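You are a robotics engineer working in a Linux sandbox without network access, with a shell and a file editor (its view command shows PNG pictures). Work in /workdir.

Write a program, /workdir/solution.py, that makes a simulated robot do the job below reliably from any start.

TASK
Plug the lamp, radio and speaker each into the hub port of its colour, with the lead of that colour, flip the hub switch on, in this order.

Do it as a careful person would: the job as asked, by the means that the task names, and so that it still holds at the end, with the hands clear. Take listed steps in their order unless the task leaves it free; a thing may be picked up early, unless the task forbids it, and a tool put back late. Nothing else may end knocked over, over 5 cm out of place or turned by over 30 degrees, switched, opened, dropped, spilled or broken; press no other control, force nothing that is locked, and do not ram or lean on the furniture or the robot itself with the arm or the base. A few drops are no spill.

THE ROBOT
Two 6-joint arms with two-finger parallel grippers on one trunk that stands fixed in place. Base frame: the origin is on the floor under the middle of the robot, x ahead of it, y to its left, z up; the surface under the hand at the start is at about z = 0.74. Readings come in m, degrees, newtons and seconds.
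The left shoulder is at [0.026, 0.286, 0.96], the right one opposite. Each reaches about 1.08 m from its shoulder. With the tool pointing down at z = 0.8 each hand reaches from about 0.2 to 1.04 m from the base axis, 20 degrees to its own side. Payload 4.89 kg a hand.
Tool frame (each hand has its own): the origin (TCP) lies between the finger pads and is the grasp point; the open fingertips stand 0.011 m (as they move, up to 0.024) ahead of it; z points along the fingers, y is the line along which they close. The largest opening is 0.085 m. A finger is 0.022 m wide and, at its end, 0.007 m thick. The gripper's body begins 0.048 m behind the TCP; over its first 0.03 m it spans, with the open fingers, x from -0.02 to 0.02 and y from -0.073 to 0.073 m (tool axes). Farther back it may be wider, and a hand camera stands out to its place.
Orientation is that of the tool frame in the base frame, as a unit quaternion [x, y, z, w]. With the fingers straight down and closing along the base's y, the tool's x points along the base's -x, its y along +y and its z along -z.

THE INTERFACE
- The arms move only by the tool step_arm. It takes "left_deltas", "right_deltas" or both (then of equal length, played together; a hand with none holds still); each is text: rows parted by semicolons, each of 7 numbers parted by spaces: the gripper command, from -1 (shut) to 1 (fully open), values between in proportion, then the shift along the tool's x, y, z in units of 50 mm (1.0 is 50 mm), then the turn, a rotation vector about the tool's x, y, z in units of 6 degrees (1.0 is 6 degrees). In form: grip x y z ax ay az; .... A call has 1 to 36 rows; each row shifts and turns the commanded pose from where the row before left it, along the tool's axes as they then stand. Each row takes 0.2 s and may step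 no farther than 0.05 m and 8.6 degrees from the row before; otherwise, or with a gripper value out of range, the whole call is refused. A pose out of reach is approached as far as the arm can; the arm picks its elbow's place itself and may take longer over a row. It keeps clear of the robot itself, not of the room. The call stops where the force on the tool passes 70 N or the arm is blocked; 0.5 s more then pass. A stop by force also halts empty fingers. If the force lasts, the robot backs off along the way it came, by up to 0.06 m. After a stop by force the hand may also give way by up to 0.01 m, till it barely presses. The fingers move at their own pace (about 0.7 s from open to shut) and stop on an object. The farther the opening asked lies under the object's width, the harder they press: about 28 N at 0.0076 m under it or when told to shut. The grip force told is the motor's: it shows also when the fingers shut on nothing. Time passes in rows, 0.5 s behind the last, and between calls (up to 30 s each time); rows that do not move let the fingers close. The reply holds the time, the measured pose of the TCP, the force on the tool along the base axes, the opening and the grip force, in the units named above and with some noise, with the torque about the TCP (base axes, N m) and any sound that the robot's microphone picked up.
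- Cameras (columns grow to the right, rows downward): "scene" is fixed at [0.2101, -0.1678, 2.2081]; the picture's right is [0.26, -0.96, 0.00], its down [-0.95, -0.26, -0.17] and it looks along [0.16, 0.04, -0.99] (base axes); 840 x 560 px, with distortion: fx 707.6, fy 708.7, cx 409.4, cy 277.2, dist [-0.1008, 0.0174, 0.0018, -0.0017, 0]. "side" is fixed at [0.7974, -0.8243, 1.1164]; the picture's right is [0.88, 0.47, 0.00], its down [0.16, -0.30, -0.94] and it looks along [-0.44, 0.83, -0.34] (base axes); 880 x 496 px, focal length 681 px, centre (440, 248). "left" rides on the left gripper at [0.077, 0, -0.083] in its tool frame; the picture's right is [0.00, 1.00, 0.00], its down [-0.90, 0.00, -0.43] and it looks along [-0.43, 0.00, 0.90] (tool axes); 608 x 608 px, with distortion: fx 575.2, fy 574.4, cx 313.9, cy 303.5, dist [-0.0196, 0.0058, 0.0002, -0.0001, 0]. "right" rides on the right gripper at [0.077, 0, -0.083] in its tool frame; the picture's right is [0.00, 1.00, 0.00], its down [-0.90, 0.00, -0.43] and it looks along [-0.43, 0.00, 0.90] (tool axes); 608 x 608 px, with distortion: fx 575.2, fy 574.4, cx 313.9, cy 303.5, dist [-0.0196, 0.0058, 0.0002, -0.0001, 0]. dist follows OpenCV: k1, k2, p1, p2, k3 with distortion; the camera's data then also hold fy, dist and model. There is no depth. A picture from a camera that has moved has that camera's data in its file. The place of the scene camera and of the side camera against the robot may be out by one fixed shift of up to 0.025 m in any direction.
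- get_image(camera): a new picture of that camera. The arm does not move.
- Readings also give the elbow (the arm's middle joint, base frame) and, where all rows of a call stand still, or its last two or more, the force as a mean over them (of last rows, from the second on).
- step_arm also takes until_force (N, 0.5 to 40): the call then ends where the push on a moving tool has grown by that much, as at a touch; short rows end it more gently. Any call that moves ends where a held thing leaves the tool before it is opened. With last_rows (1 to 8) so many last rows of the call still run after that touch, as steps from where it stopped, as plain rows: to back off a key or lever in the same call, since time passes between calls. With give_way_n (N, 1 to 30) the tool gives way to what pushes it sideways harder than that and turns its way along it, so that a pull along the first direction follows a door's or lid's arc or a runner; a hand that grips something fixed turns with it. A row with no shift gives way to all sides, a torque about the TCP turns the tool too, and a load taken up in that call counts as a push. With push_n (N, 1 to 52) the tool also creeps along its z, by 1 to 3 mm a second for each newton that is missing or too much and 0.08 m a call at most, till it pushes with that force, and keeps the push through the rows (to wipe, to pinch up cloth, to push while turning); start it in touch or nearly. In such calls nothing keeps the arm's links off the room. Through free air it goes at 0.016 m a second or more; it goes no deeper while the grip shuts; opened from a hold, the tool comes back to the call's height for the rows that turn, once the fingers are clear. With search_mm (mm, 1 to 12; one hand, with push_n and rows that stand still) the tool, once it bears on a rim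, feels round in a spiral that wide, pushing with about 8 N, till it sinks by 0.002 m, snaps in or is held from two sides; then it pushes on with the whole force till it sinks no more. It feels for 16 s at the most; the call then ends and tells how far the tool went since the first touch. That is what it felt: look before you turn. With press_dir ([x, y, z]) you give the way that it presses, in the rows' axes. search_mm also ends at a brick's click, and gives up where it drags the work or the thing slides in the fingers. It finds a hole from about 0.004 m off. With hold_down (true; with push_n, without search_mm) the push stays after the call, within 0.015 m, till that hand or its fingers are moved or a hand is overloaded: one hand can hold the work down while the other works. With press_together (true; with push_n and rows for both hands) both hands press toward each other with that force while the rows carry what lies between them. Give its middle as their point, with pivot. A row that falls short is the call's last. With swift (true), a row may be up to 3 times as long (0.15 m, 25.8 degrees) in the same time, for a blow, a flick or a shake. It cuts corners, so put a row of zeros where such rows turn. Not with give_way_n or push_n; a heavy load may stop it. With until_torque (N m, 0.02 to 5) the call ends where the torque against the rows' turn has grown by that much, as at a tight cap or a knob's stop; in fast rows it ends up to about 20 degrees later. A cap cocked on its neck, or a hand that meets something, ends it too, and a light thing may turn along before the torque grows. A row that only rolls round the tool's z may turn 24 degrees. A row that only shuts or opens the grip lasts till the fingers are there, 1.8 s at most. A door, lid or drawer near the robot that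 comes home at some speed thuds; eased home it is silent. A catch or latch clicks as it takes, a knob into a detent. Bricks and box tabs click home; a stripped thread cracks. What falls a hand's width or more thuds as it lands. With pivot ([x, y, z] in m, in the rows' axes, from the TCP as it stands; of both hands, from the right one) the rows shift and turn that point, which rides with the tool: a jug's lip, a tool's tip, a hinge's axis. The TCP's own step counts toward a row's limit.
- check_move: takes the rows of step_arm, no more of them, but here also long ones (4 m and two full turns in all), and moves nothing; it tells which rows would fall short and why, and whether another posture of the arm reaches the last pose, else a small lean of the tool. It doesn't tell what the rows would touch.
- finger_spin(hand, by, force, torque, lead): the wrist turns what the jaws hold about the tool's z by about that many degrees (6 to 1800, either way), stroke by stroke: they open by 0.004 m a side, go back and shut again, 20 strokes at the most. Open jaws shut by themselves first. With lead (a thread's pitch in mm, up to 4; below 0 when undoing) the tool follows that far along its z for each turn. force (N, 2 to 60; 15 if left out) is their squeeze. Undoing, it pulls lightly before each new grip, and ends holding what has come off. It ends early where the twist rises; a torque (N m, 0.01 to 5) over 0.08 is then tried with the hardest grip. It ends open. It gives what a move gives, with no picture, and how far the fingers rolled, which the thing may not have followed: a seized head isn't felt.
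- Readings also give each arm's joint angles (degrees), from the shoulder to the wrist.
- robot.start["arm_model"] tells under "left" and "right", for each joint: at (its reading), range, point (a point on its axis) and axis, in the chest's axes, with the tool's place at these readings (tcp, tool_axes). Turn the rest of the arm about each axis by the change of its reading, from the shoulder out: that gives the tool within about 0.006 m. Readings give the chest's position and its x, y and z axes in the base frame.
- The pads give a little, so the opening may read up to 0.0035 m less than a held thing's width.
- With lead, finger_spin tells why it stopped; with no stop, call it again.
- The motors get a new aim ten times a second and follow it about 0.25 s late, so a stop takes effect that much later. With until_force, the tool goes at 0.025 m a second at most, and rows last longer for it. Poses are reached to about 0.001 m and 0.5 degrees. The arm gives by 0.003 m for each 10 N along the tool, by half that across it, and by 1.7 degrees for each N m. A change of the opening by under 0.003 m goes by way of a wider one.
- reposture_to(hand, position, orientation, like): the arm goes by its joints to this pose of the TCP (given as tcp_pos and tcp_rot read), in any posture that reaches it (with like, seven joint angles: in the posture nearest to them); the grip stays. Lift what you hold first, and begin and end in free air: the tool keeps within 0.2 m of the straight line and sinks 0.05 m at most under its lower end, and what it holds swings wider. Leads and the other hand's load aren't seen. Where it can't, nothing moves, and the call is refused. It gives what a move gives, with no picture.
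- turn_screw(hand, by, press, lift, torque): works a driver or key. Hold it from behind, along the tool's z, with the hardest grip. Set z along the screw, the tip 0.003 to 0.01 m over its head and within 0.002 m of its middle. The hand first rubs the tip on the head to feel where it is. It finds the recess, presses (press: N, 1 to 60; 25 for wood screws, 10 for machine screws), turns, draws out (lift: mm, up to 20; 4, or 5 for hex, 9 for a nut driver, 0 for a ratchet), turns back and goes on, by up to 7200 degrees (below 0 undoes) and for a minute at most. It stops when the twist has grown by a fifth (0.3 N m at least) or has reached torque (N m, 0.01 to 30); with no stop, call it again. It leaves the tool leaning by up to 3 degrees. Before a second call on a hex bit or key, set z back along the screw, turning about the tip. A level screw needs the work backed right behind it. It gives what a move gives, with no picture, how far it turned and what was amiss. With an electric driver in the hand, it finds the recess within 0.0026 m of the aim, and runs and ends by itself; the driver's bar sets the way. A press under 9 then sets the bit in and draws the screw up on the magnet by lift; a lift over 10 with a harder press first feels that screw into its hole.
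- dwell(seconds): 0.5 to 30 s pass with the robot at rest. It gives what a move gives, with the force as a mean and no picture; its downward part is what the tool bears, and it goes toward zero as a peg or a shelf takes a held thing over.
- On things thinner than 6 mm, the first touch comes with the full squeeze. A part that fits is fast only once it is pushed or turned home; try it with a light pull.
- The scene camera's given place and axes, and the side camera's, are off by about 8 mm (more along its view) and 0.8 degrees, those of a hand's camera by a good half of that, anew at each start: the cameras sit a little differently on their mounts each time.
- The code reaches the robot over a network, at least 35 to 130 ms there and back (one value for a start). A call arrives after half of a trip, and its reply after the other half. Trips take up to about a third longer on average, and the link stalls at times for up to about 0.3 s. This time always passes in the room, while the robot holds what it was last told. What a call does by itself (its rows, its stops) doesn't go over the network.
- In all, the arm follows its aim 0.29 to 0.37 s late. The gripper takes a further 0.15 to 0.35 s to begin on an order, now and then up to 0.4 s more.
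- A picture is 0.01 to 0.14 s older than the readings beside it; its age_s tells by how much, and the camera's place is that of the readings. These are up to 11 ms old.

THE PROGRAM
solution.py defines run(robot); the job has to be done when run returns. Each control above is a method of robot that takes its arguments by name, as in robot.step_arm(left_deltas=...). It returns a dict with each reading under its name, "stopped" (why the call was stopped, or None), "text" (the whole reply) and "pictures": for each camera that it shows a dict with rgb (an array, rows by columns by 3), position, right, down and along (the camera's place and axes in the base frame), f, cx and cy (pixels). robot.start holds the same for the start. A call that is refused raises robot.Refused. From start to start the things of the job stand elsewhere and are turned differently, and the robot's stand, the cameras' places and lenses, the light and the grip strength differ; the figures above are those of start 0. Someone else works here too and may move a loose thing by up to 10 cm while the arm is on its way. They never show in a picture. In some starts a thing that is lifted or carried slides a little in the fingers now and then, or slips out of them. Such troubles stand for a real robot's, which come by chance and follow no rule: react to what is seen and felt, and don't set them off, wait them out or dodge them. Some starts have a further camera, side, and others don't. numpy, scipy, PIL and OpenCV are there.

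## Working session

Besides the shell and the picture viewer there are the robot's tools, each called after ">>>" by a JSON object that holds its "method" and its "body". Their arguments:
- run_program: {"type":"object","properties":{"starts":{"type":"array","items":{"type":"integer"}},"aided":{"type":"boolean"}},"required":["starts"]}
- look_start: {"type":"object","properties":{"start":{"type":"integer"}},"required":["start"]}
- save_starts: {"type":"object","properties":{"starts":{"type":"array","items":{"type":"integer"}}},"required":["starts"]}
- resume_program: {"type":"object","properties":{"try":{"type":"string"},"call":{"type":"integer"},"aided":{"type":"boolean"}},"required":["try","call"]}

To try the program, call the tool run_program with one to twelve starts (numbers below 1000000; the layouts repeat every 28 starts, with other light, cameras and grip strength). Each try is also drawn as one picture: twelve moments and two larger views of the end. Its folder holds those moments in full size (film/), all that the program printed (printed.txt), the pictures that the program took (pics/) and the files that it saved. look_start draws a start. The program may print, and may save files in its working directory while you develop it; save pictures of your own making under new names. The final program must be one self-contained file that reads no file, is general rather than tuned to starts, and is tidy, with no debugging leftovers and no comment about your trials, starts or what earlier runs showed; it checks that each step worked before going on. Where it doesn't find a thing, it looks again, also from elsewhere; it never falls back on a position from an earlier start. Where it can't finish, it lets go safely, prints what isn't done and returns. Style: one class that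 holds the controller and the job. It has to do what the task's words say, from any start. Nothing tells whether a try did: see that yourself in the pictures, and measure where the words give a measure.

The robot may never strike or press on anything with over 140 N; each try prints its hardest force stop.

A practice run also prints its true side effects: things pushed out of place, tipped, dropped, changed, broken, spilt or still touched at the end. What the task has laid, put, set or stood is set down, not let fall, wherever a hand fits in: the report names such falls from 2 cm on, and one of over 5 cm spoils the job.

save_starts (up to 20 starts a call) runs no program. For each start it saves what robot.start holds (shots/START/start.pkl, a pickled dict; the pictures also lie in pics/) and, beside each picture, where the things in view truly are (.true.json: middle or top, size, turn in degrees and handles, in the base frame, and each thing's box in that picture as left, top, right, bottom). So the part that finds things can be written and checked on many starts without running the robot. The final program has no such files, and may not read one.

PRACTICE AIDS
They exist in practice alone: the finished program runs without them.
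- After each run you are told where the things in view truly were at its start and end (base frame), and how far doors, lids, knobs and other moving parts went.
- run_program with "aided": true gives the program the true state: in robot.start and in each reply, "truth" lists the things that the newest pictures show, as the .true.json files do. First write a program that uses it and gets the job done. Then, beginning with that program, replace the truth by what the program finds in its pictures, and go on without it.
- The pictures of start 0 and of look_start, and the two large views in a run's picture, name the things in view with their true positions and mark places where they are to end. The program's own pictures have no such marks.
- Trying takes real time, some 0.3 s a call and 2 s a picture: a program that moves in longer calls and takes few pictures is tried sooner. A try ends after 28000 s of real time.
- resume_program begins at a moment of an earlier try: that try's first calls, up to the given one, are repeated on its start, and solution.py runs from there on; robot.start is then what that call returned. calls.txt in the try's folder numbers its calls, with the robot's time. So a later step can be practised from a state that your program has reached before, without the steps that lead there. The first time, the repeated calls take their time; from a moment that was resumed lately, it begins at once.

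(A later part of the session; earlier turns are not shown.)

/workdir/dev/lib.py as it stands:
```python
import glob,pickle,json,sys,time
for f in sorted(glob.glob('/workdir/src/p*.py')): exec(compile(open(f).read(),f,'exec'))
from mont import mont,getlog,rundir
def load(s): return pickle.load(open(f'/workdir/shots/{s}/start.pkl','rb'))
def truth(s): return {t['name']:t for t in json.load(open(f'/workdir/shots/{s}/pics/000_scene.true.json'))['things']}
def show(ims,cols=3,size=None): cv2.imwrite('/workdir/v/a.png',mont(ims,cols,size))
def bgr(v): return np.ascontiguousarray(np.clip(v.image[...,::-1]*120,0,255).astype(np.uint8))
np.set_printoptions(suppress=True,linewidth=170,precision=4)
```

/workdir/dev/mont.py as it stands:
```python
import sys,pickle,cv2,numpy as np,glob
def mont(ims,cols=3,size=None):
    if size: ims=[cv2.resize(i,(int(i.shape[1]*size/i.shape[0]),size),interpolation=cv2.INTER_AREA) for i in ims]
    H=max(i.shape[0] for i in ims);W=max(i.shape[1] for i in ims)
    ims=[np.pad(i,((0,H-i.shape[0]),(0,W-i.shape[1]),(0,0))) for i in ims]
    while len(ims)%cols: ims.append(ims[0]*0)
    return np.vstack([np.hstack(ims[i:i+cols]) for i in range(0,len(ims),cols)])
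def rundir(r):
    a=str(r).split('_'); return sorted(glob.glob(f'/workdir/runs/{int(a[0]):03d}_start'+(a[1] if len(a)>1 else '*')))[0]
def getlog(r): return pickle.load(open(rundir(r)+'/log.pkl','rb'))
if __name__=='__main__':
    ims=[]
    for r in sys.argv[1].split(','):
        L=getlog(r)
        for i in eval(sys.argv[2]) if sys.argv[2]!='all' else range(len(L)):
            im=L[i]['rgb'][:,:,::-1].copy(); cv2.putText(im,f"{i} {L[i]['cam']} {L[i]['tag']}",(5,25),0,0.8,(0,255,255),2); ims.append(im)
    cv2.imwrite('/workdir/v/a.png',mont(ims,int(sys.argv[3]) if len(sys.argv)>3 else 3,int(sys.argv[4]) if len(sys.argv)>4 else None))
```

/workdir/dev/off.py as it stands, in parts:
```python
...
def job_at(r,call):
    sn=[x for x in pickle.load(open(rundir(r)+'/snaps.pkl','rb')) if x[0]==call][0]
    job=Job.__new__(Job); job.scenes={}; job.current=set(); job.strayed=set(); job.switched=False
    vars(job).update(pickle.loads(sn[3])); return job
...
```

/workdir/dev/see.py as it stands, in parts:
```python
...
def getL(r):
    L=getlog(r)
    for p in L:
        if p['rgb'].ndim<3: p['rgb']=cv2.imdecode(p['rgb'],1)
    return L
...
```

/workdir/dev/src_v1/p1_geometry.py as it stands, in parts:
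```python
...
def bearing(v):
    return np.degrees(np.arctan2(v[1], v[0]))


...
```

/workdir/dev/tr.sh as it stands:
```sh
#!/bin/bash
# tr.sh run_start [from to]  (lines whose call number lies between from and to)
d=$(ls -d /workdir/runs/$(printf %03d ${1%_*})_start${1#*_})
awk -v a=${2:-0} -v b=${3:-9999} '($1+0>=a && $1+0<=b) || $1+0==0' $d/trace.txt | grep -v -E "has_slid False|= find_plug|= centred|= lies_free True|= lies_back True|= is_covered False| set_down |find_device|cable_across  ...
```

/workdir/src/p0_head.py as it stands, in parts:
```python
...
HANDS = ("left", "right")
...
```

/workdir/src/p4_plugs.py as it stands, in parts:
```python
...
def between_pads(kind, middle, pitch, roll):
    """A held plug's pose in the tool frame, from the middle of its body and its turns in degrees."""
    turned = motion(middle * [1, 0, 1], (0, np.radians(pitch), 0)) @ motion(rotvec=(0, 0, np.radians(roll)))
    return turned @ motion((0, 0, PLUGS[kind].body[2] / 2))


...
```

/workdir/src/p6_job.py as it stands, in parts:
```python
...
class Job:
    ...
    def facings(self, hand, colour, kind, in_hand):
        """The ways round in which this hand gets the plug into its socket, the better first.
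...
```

```bash
cd /workdir && dev/tr.sh 29_36 335 600 | head -120; python3 dev/see.py 29_36:91:107 4 400
```

```text
339 638.5 p80 unsettled left [ 0.2 -0.3 -0.6] 0.1 [0. 0. 0.]
340 640.2 p80 shut left 12.0
344 642.7 p82 fit [-11.2 20.1] p89 r0 [149. 113.] err [ 0.1 -0.5 0.9]
348 648.4 p82 shut left 11.9
352 651.1 p84 fit [-11.2 20.1] p89 r0 [152. 112.] err [ 0. -0.6 1. ]
357 658.5 p84 shut left 12.0
359 661.4 p84 recover
360 665.1 p84 lay C 0.000 0.000 [-0.214 -0.244]
364 671.9 p84 ! 3 touch [-0.0, -0.0, 0.0]
369 680.9 p84 attempt blue C
371 683.9 p85 piv [C <487.7 -115.2 742.5 z-125/-0.0 x-39> 0.9818]
373 687.1 p86 piv [C <488.9 -116.3 742.3 z-125/0.3 x96> 0.9944]
373 687.1 p86 pick right
379 696.5 p87 shut right 8.5
384 703.9 p89 fit [-12.3 21.8] p76 r0 [145. 84.] err [ 0.1 -0.3 ]
387 710.0 p89 shut left 10.6
392 716.6 p91 fit [-8.9 32.6] p-4 r0 [146. 37.] err [ 0.2 0.4 -0.6]
393 721.2 p91 recover
393 721.2 p91 lay C 0.000 0.000 [-0.194 -0.224]
402 737.4 p91 relay blue
404 740.6 p92 piv [C <488.0 -117.0 742.5 z-145/-0.1 x-71> 0.8337]
406 743.6 p93 piv [C <488.2 -117.2 742.5 z-159/0.2 x76> 0.9306]
412 753.0 p94 shut right 10.9
412 753.0 p94 lay C 0.000 0.020 [-0.206 -0.236]
418 761.8 p94 attempt blue C
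422 766.2 p96 piv [C <483.8 -119.4 742.5 z-145/-0.1 x153> 0.8253]
424 768.7 p97 piv [C <484.4 -118.7 742.5 z-159/0.2 x80> 0.9215]
426 771.4 p98 piv [C <486.4 -119.0 742.5 z-141/0.2 x95> 0.9280]
426 771.4 p98 pick right
434 782.1 p99 shut right 8.5
439 789.8 p101 fit [-12. 16.6] p45 r0 [ 76. 147.] err [-0.1 -0.2 1.2]
439 789.8 p101 recover
440 794.5 p101 lay C 0.000 0.000 [-0.214 -0.244]
449 810.1 p101 attempt blue C
451 814.0 p102 piv [C <486.8 -116.8 742.4 z-139/-0.1 x138> 0.7837]
453 817.7 p103 piv [C <487.1 -115.8 742.5 z-157/0.1 x101> 0.9062]
455 820.4 p104 piv [C <488.8 -115.7 742.5 z-137/0.1 x132> 0.9276]
455 820.4 p104 pick right
461 829.3 p105 shut right 10.8
461 829.3 p105 X pick the
461 829.3 p105 recover
464 835.3 p105 relay blue
466 839.3 p106 piv [C <673.1 20.1 774.9 z-148/1.2 x-58> 0.8380]
468 842.2 p107 piv [C <487.2 -115.8 742.5 z-156/0.0 x110> 0.9061]
475 852.6 p108 shut right 11.7
475 852.6 p108 lay C 0.000 0.020 [-0.206 -0.236]
481 861.1 p108 attempt blue C
483 863.5 p109 piv [C <703.7 47.3 774.7 z-114/-0.1 x-24> 0.7935]
485 866.3 p110 piv [C <482.1 -120.4 742.5 z-154/0.0 x109> 0.8786]
487 869.3 p111 piv [C <485.0 -120.1 742.5 z-131/0.1 x139> 0.9010]
487 869.3 p111 pick right
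494 878.5 p112 unsettled right [ 0.2 -0.8 -0.6] 0.3 [ 0. -1. 1.]
496 881.4 p112 shut right 10.9
496 881.4 p112 X pick the
496 881.4 p112 recover
499 887.2 p112 attempt blue C
501 890.3 p113 piv [C <480.5 -121.8 742.5 z-134/-0.0 x138> 0.7320]
503 892.8 p114 piv [C <482.8 -120.1 742.5 z-154/0.2 x61> 0.8696]
505 896.0 p115 piv [C <484.8 -120.2 742.5 z-132/0.1 x137> 0.9006]
505 896.0 p115 pick right
514 907.9 p116 shut right 8.4
519 915.3 p118 fit [-14. 18.1] p30 r0 [126. 151.] err [ 0.4 -0.6 0.8]
519 915.3 p118 recover
520 919.8 p118 lay C 0.000 0.000 [-0.216 -0.246]
524 926.6 p118 ! 3 touch [0.0, -0.0, 0.0]
529 935.4 p118 relay blue
531 938.6 p119 piv None
533 941.3 p120 piv [C <487.8 -118.6 742.5 z-162/0.2 x80> 0.8361]
535 945.8 p121 X centred the lead has moved
535 945.8 p121 recover
536 949.0 p121 attempt blue C
538 952.0 p122 piv None
540 955.1 p123 piv [C <487.8 -117.4 744.9 z-163/0.3 x-73> 0.8029]
542 958.5 p124 piv [C <490.3 -118.3 742.5 z-134/0.1 x135> 0.8603]
542 958.5 p124 relay blue
542 958.5 p124 piv None
542 958.5 p124 piv [C <487.8 -117.4 744.9 z-163/0.3 x-73> 0.8029]
544 963.1 p125 X centred the lead has moved
544 963.1 p125 recover
545 966.3 p125 attempt blue C
547 969.3 p126 piv [C <705.2 46.1 774.8 z-113/0.1 x-23> 0.8070]
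549 972.4 p127 piv [C <487.6 -117.6 742.5 z-162/0.3 x57> 0.8398]
551 975.7 p128 piv [C <490.4 -118.0 742.4 z-132/-0.3 x140> 0.8625]
551 975.7 p128 relay blue
551 975.7 p128 piv [C <705.2 46.1 774.8 z-113/0.1 x-23> 0.8070]
551 975.7 p128 piv [C <487.6 -117.6 742.5 z-162/0.3 x57> 0.8398]
553 981.2 p129 X centred the lead has moved
553 981.2 p129 recover
554 984.5 p129 relay blue
556 987.5 p130 piv [C <672.6 18.4 774.9 z-146/1.3 x-56> 0.8092]
558 991.4 p131 piv [C <487.6 -117.9 742.5 z-163/0.3 x63> 0.8342]
560 996.5 p132 X centred the lead has moved
560 996.5 p132 recover
561 999.8 p132 attempt blue C
563 1003.8 p133 piv [C <668.7 18.8 774.8 z-152/0.3 x-62> 0.8245]
565 1007.6 p134 piv [C <488.4 -118.2 742.5 z-162/0.2 x78> 0.7974]
567 1011.1 p135 piv None
567 1011.1 p135 relay blue
567 1011.1 p135 piv [C <668.7 18.8 774.8 z-152/0.3 x-62> 0.8245]
567 1011.1 p135 piv [C <488.4 -118.2 742.5 z-162/0.2 x78> 0.7974]
575 1028.9 p136 shut left 1.5
575 1028.9 p136 lay C 0.041 0.061 [-0.176 -0.208]
577 1035.3 p136 ! heard: pop [-1.0, 1.0, -1.0]
581 1041.3 p136 recover
584 1048.8 p136 real 1833 s
```

View /workdir/v/a.png

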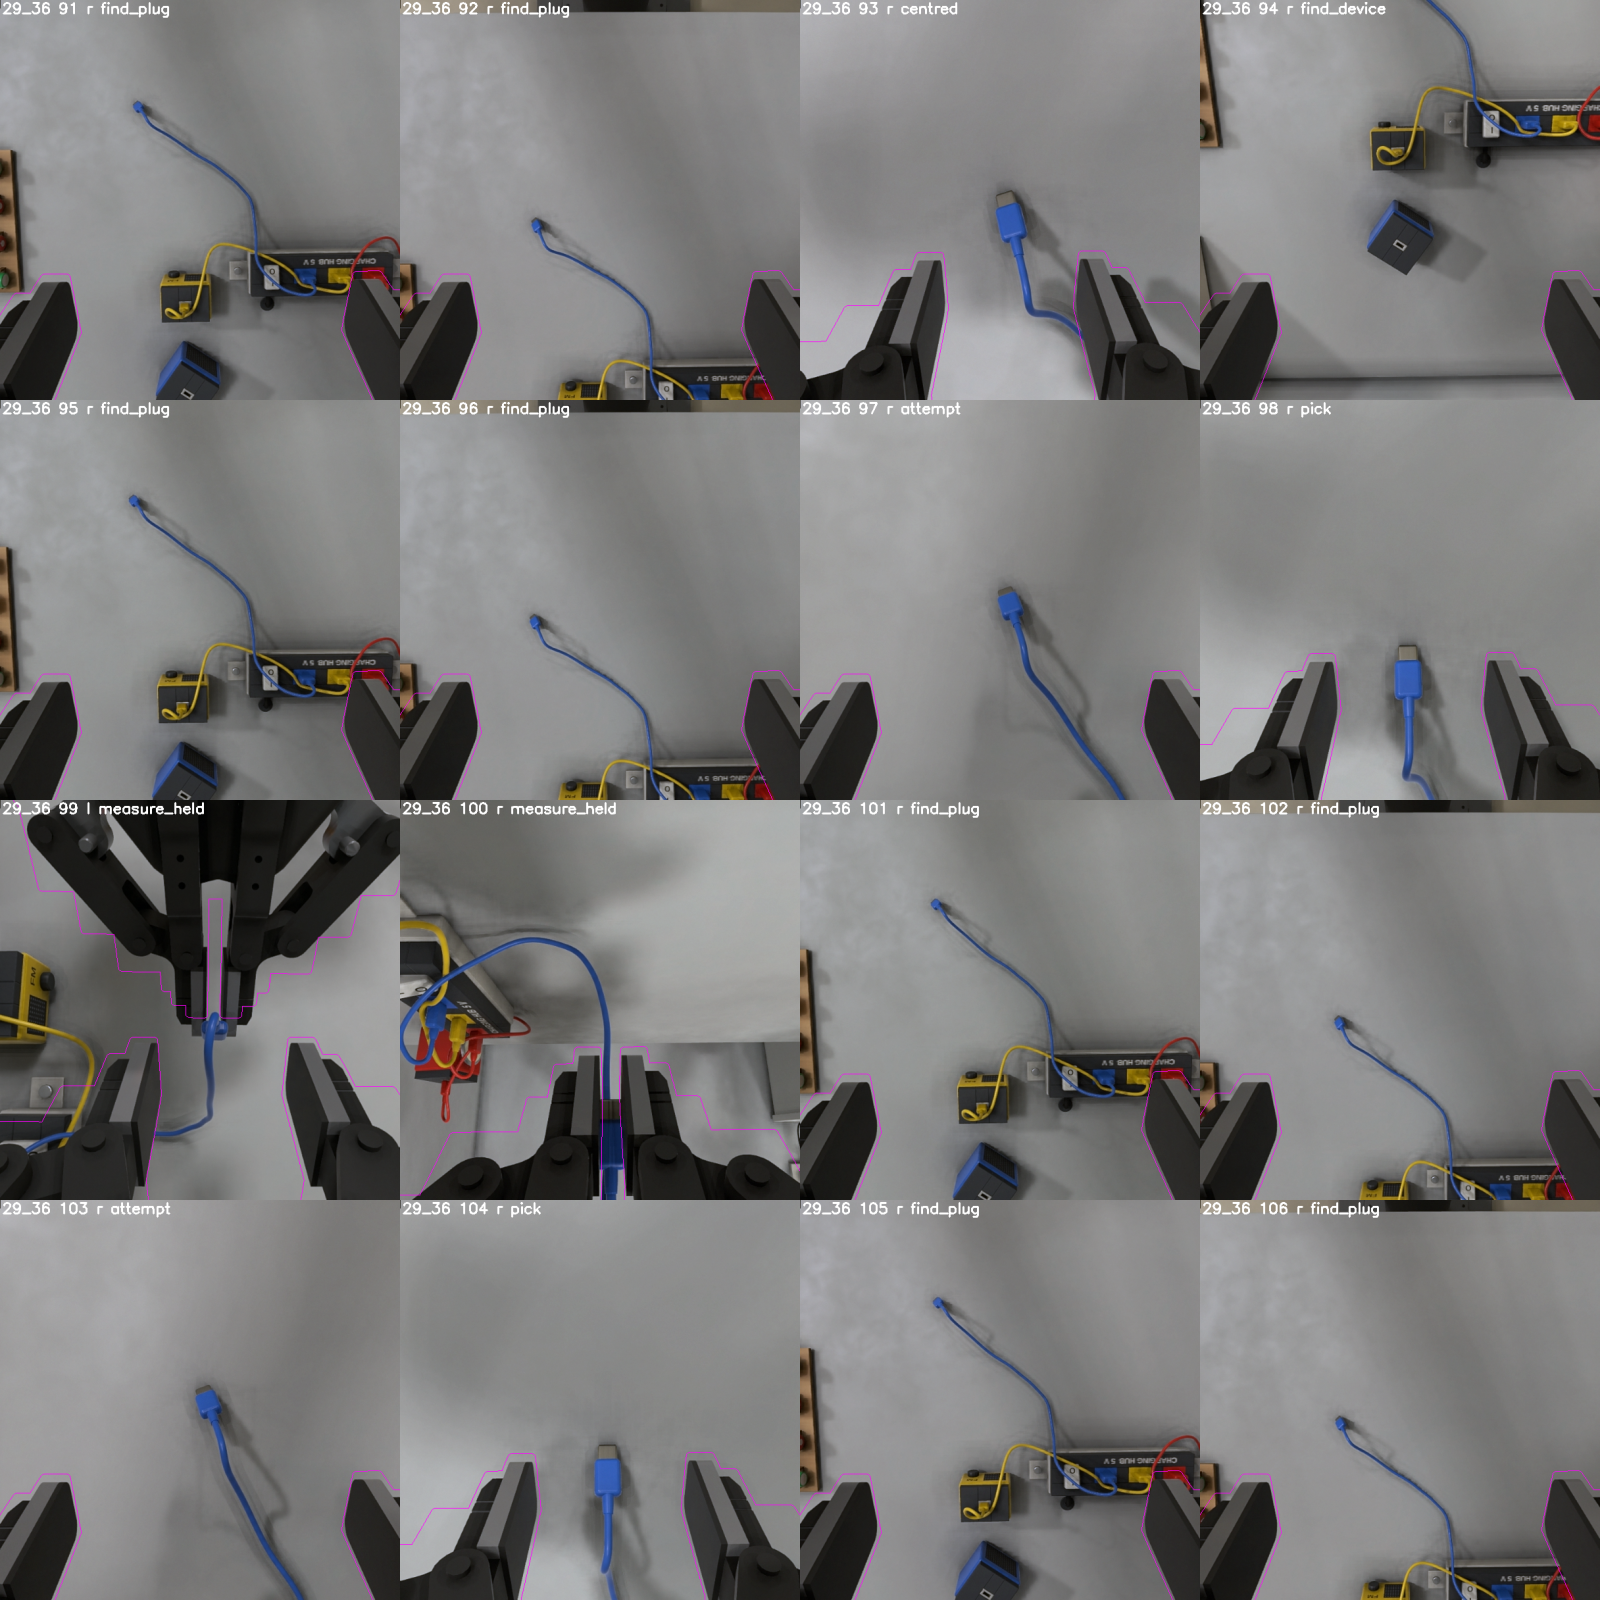

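```bash
cd /workdir/dev && cat x_hook.py | head -30; cat mk.py; cat > t30.py <<'E'
from see import *
L=getL('29_36')
for i in (77,84,85,91,94,97,98,103,104,110,114,123,127,134):
    t=L[i]['truth'].get('blue lead usb-c plug'); print(i,L[i]['tag'],t and {k:v for k,v in t.items() if k not in('name','box')})
E
python3 t30.py; cd ..; python3 dev/see.py 29_36:76:84 4 400 z
```

```text
def DEV(job):
    job.opening['left'] = 0.0
    s = job.devices['red']; job.devices['red'] = s = frame(place(job.tool('left'), (0, 0, 0.0267)) * [1, 1, 0] + [0, 0, s[2, 3]], UP, s[:3, 0])
    job.held['left'] = SimpleNamespace(colour='red', kind='C')
    job.seated['red', 'C'] = frame(s[:3, 3] + UP * 0.0005, -UP, s[:3, 0])
    job.withdraw('left'); job.look('left')
    job.switch_on()
"""mk.py [final] | [run_start call] [extra.py]"""
import sys,glob,pickle,base64,zlib
sys.path.insert(0,'/workdir/dev')
from mont import rundir
s=''.join(open(f).read() for f in sorted(glob.glob('/workdir/src/p*.py')))
a=sys.argv[1:]
if a!=['final']:
    s+=open('/workdir/dev/harness.py').read()
    extra=[x for x in a if x.endswith('.py')]; a=[x for x in a if x not in extra]
    if a:
        sn=[x for x in pickle.load(open(rundir(a[0])+'/snaps.pkl','rb')) if x[0]==int(a[1])][0]
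        s+='RESUME = (%d, %r)\n'%(sn[0],base64.b64encode(zlib.compress(sn[3])).decode()); print(rundir(a[0]),sn[:3])
    for x in extra: s+=open(x).read()
compile(s,'s','exec'); open('/workdir/solution.py','w').write(s)
77 pick {'centre': [0.48, -0.048, 0.744], 'size': [0.011, 0.006, 0.029], 'yaw': -36.0, 'tilt': 90, 'foot_top_z': [0.74, 0.749]}
84 find_plug {'centre': [0.493, -0.11, 0.745], 'size': [0.011, 0.006, 0.029], 'yaw': -35.0, 'tilt': 76, 'foot_top_z': [0.738, 0.751]}
85 attempt {'centre': [0.493, -0.11, 0.745], 'size': [0.011, 0.006, 0.029], 'yaw': -35.0, 'tilt': 76, 'foot_top_z': [0.738, 0.751]}
91 find_plug {'centre': [0.495, -0.113, 0.752], 'size': [0.011, 0.006, 0.029], 'yaw': -50.0, 'tilt': 37, 'foot_top_z': [0.739, 0.765]}
94 find_device {'centre': [0.491, -0.115, 0.752], 'size': [0.011, 0.006, 0.029], 'yaw': -50.0, 'tilt': 37, 'foot_top_z': [0.739, 0.765]}
97 attempt {'centre': [0.491, -0.115, 0.752], 'size': [0.011, 0.006, 0.029], 'yaw': -50.0, 'tilt': 37, 'foot_top_z': [0.739, 0.765]}
98 pick {'centre': [0.491, -0.115, 0.752], 'size': [0.011, 0.006, 0.029], 'yaw': -50.0, 'tilt': 37, 'foot_top_z': [0.739, 0.765]}
103 attempt {'centre': [0.493, -0.112, 0.753], 'size': [0.011, 0.006, 0.029], 'yaw': -47.0, 'tilt': 34, 'foot_top_z': [0.739, 0.766]}
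104 pick {'centre': [0.493, -0.112, 0.753], 'size': [0.011, 0.006, 0.029], 'yaw': -47.0, 'tilt': 34, 'foot_top_z': [0.739, 0.766]}
110 attempt {'centre': [0.489, -0.116, 0.753], 'size': [0.011, 0.006, 0.029], 'yaw': -41.0, 'tilt': 31, 'foot_top_z': [0.739, 0.767]}
114 attempt {'centre': [0.488, -0.115, 0.753], 'size': [0.011, 0.006, 0.029], 'yaw': -41.0, 'tilt': 31, 'foot_top_z': [0.739, 0.767]}
123 attempt {'centre': [0.494, -0.114, 0.753], 'size': [0.011, 0.006, 0.029], 'yaw': -43.0, 'tilt': 25, 'foot_top_z': [0.739, 0.768]}
127 attempt {'centre': [0.494, -0.114, 0.753], 'size': [0.011, 0.006, 0.029], 'yaw': -43.0, 'tilt': 25, 'foot_top_z': [0.739, 0.768]}
134 attempt {'centre': [0.494, -0.114, 0.753], 'size': [0.011, 0.006, 0.029], 'yaw': -43.0, 'tilt': 25, 'foot_top_z': [0.739, 0.768]}
```

View /workdir/v/a.png

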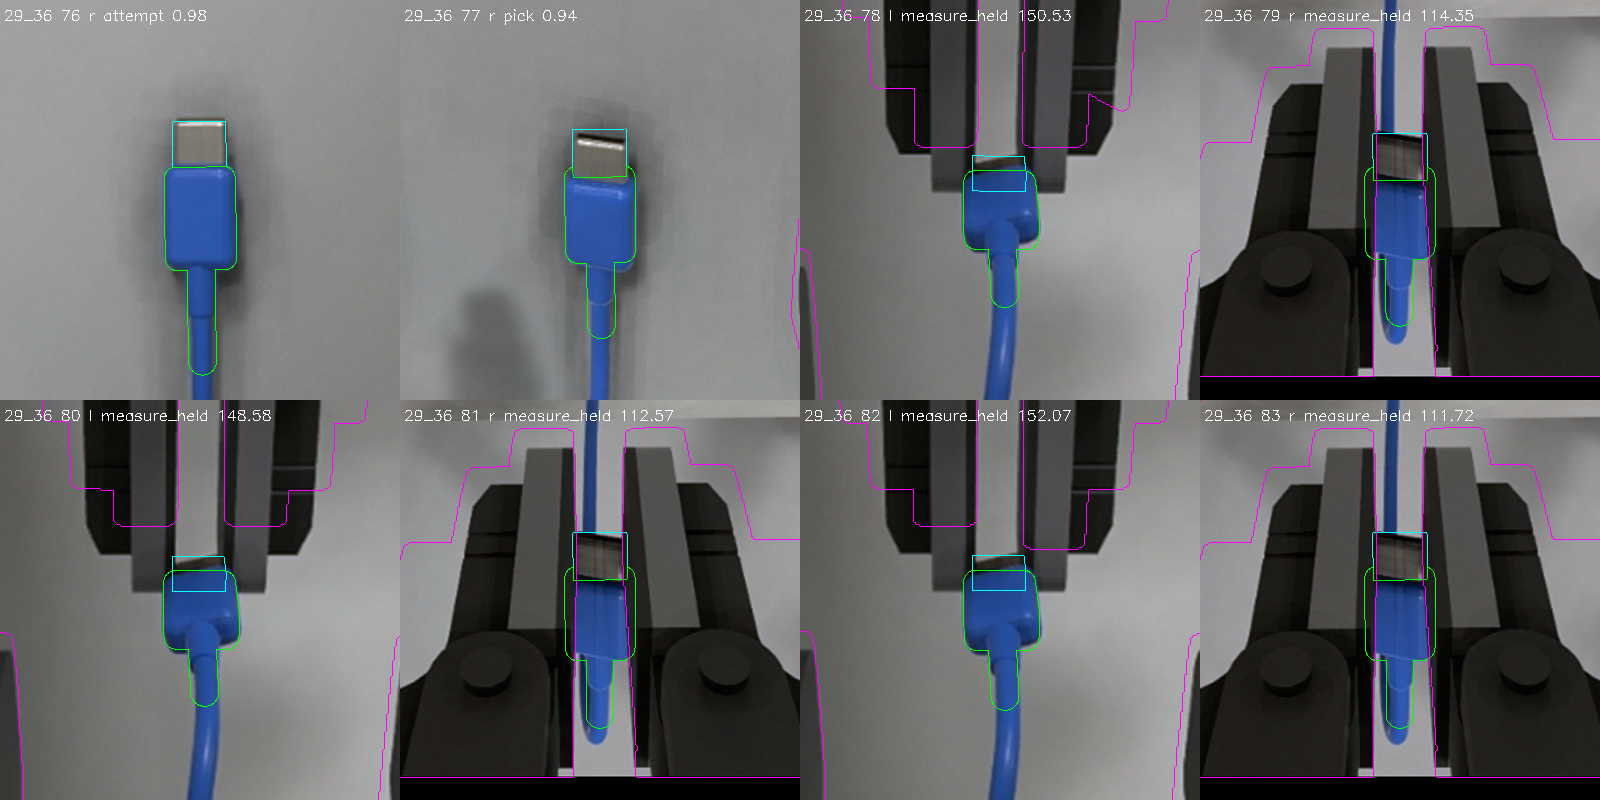

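```bash
cd /workdir/dev && cat off.py; cat > t30.py <<'E'
from off import *
job=job_at('29_36',369)
print(job.hub[:3,3],job.devices['blue'][:3,3],bearing(job.devices['blue'][:3,0]))
for hand in HANDS:
  for pitch in (-12,-8,-4,0,4,8,12):
    ih=between_pads('C',np.array([-0.0085,0,0.025]),pitch,0)
    print(hand,pitch,job.facings(hand,'blue','C',ih),end='; ')
  print()
E
python3 t30.py; ls ../runs/029_start81/film | tail -4
```

```text
from see import *
def job_at(r,call):
    sn=[x for x in pickle.load(open(rundir(r)+'/snaps.pkl','rb')) if x[0]==call][0]
    job=Job.__new__(Job); job.scenes={}; job.current=set(); job.strayed=set(); job.switched=False
    vars(job).update(pickle.loads(sn[3])); return job
def with_views(job,L,*idx):
    for spot,i in zip(OVERVIEWS,idx):
        job.scenes[spot]=view_of(L[i]); job.current.add(spot); job.note_devices(job.scenes[spot])
    return job
[0.6949 0.12   0.7695] [ 0.8206 -0.0586  0.7975] 144.6519634405055
left -12 [-1]; left -8 []; left -4 []; left 0 [1]; left 4 [1]; left 8 [1]; left 12 [1]; 
right -12 [-1, 1]; right -8 [-1, 1]; right -4 [-1, 1]; right 0 [-1, 1]; right 4 [-1, 1]; right 8 [-1, 1]; right 12 [-1, 1]; 
08_337s.png
09_469s.png
10_580s.png
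11_681s.png
```

```bash
cd /workdir && python3 dev/see.py 29_81:83,84,85,86,93,96+29_36:105,135 4 400
```

```text
(no output)
```

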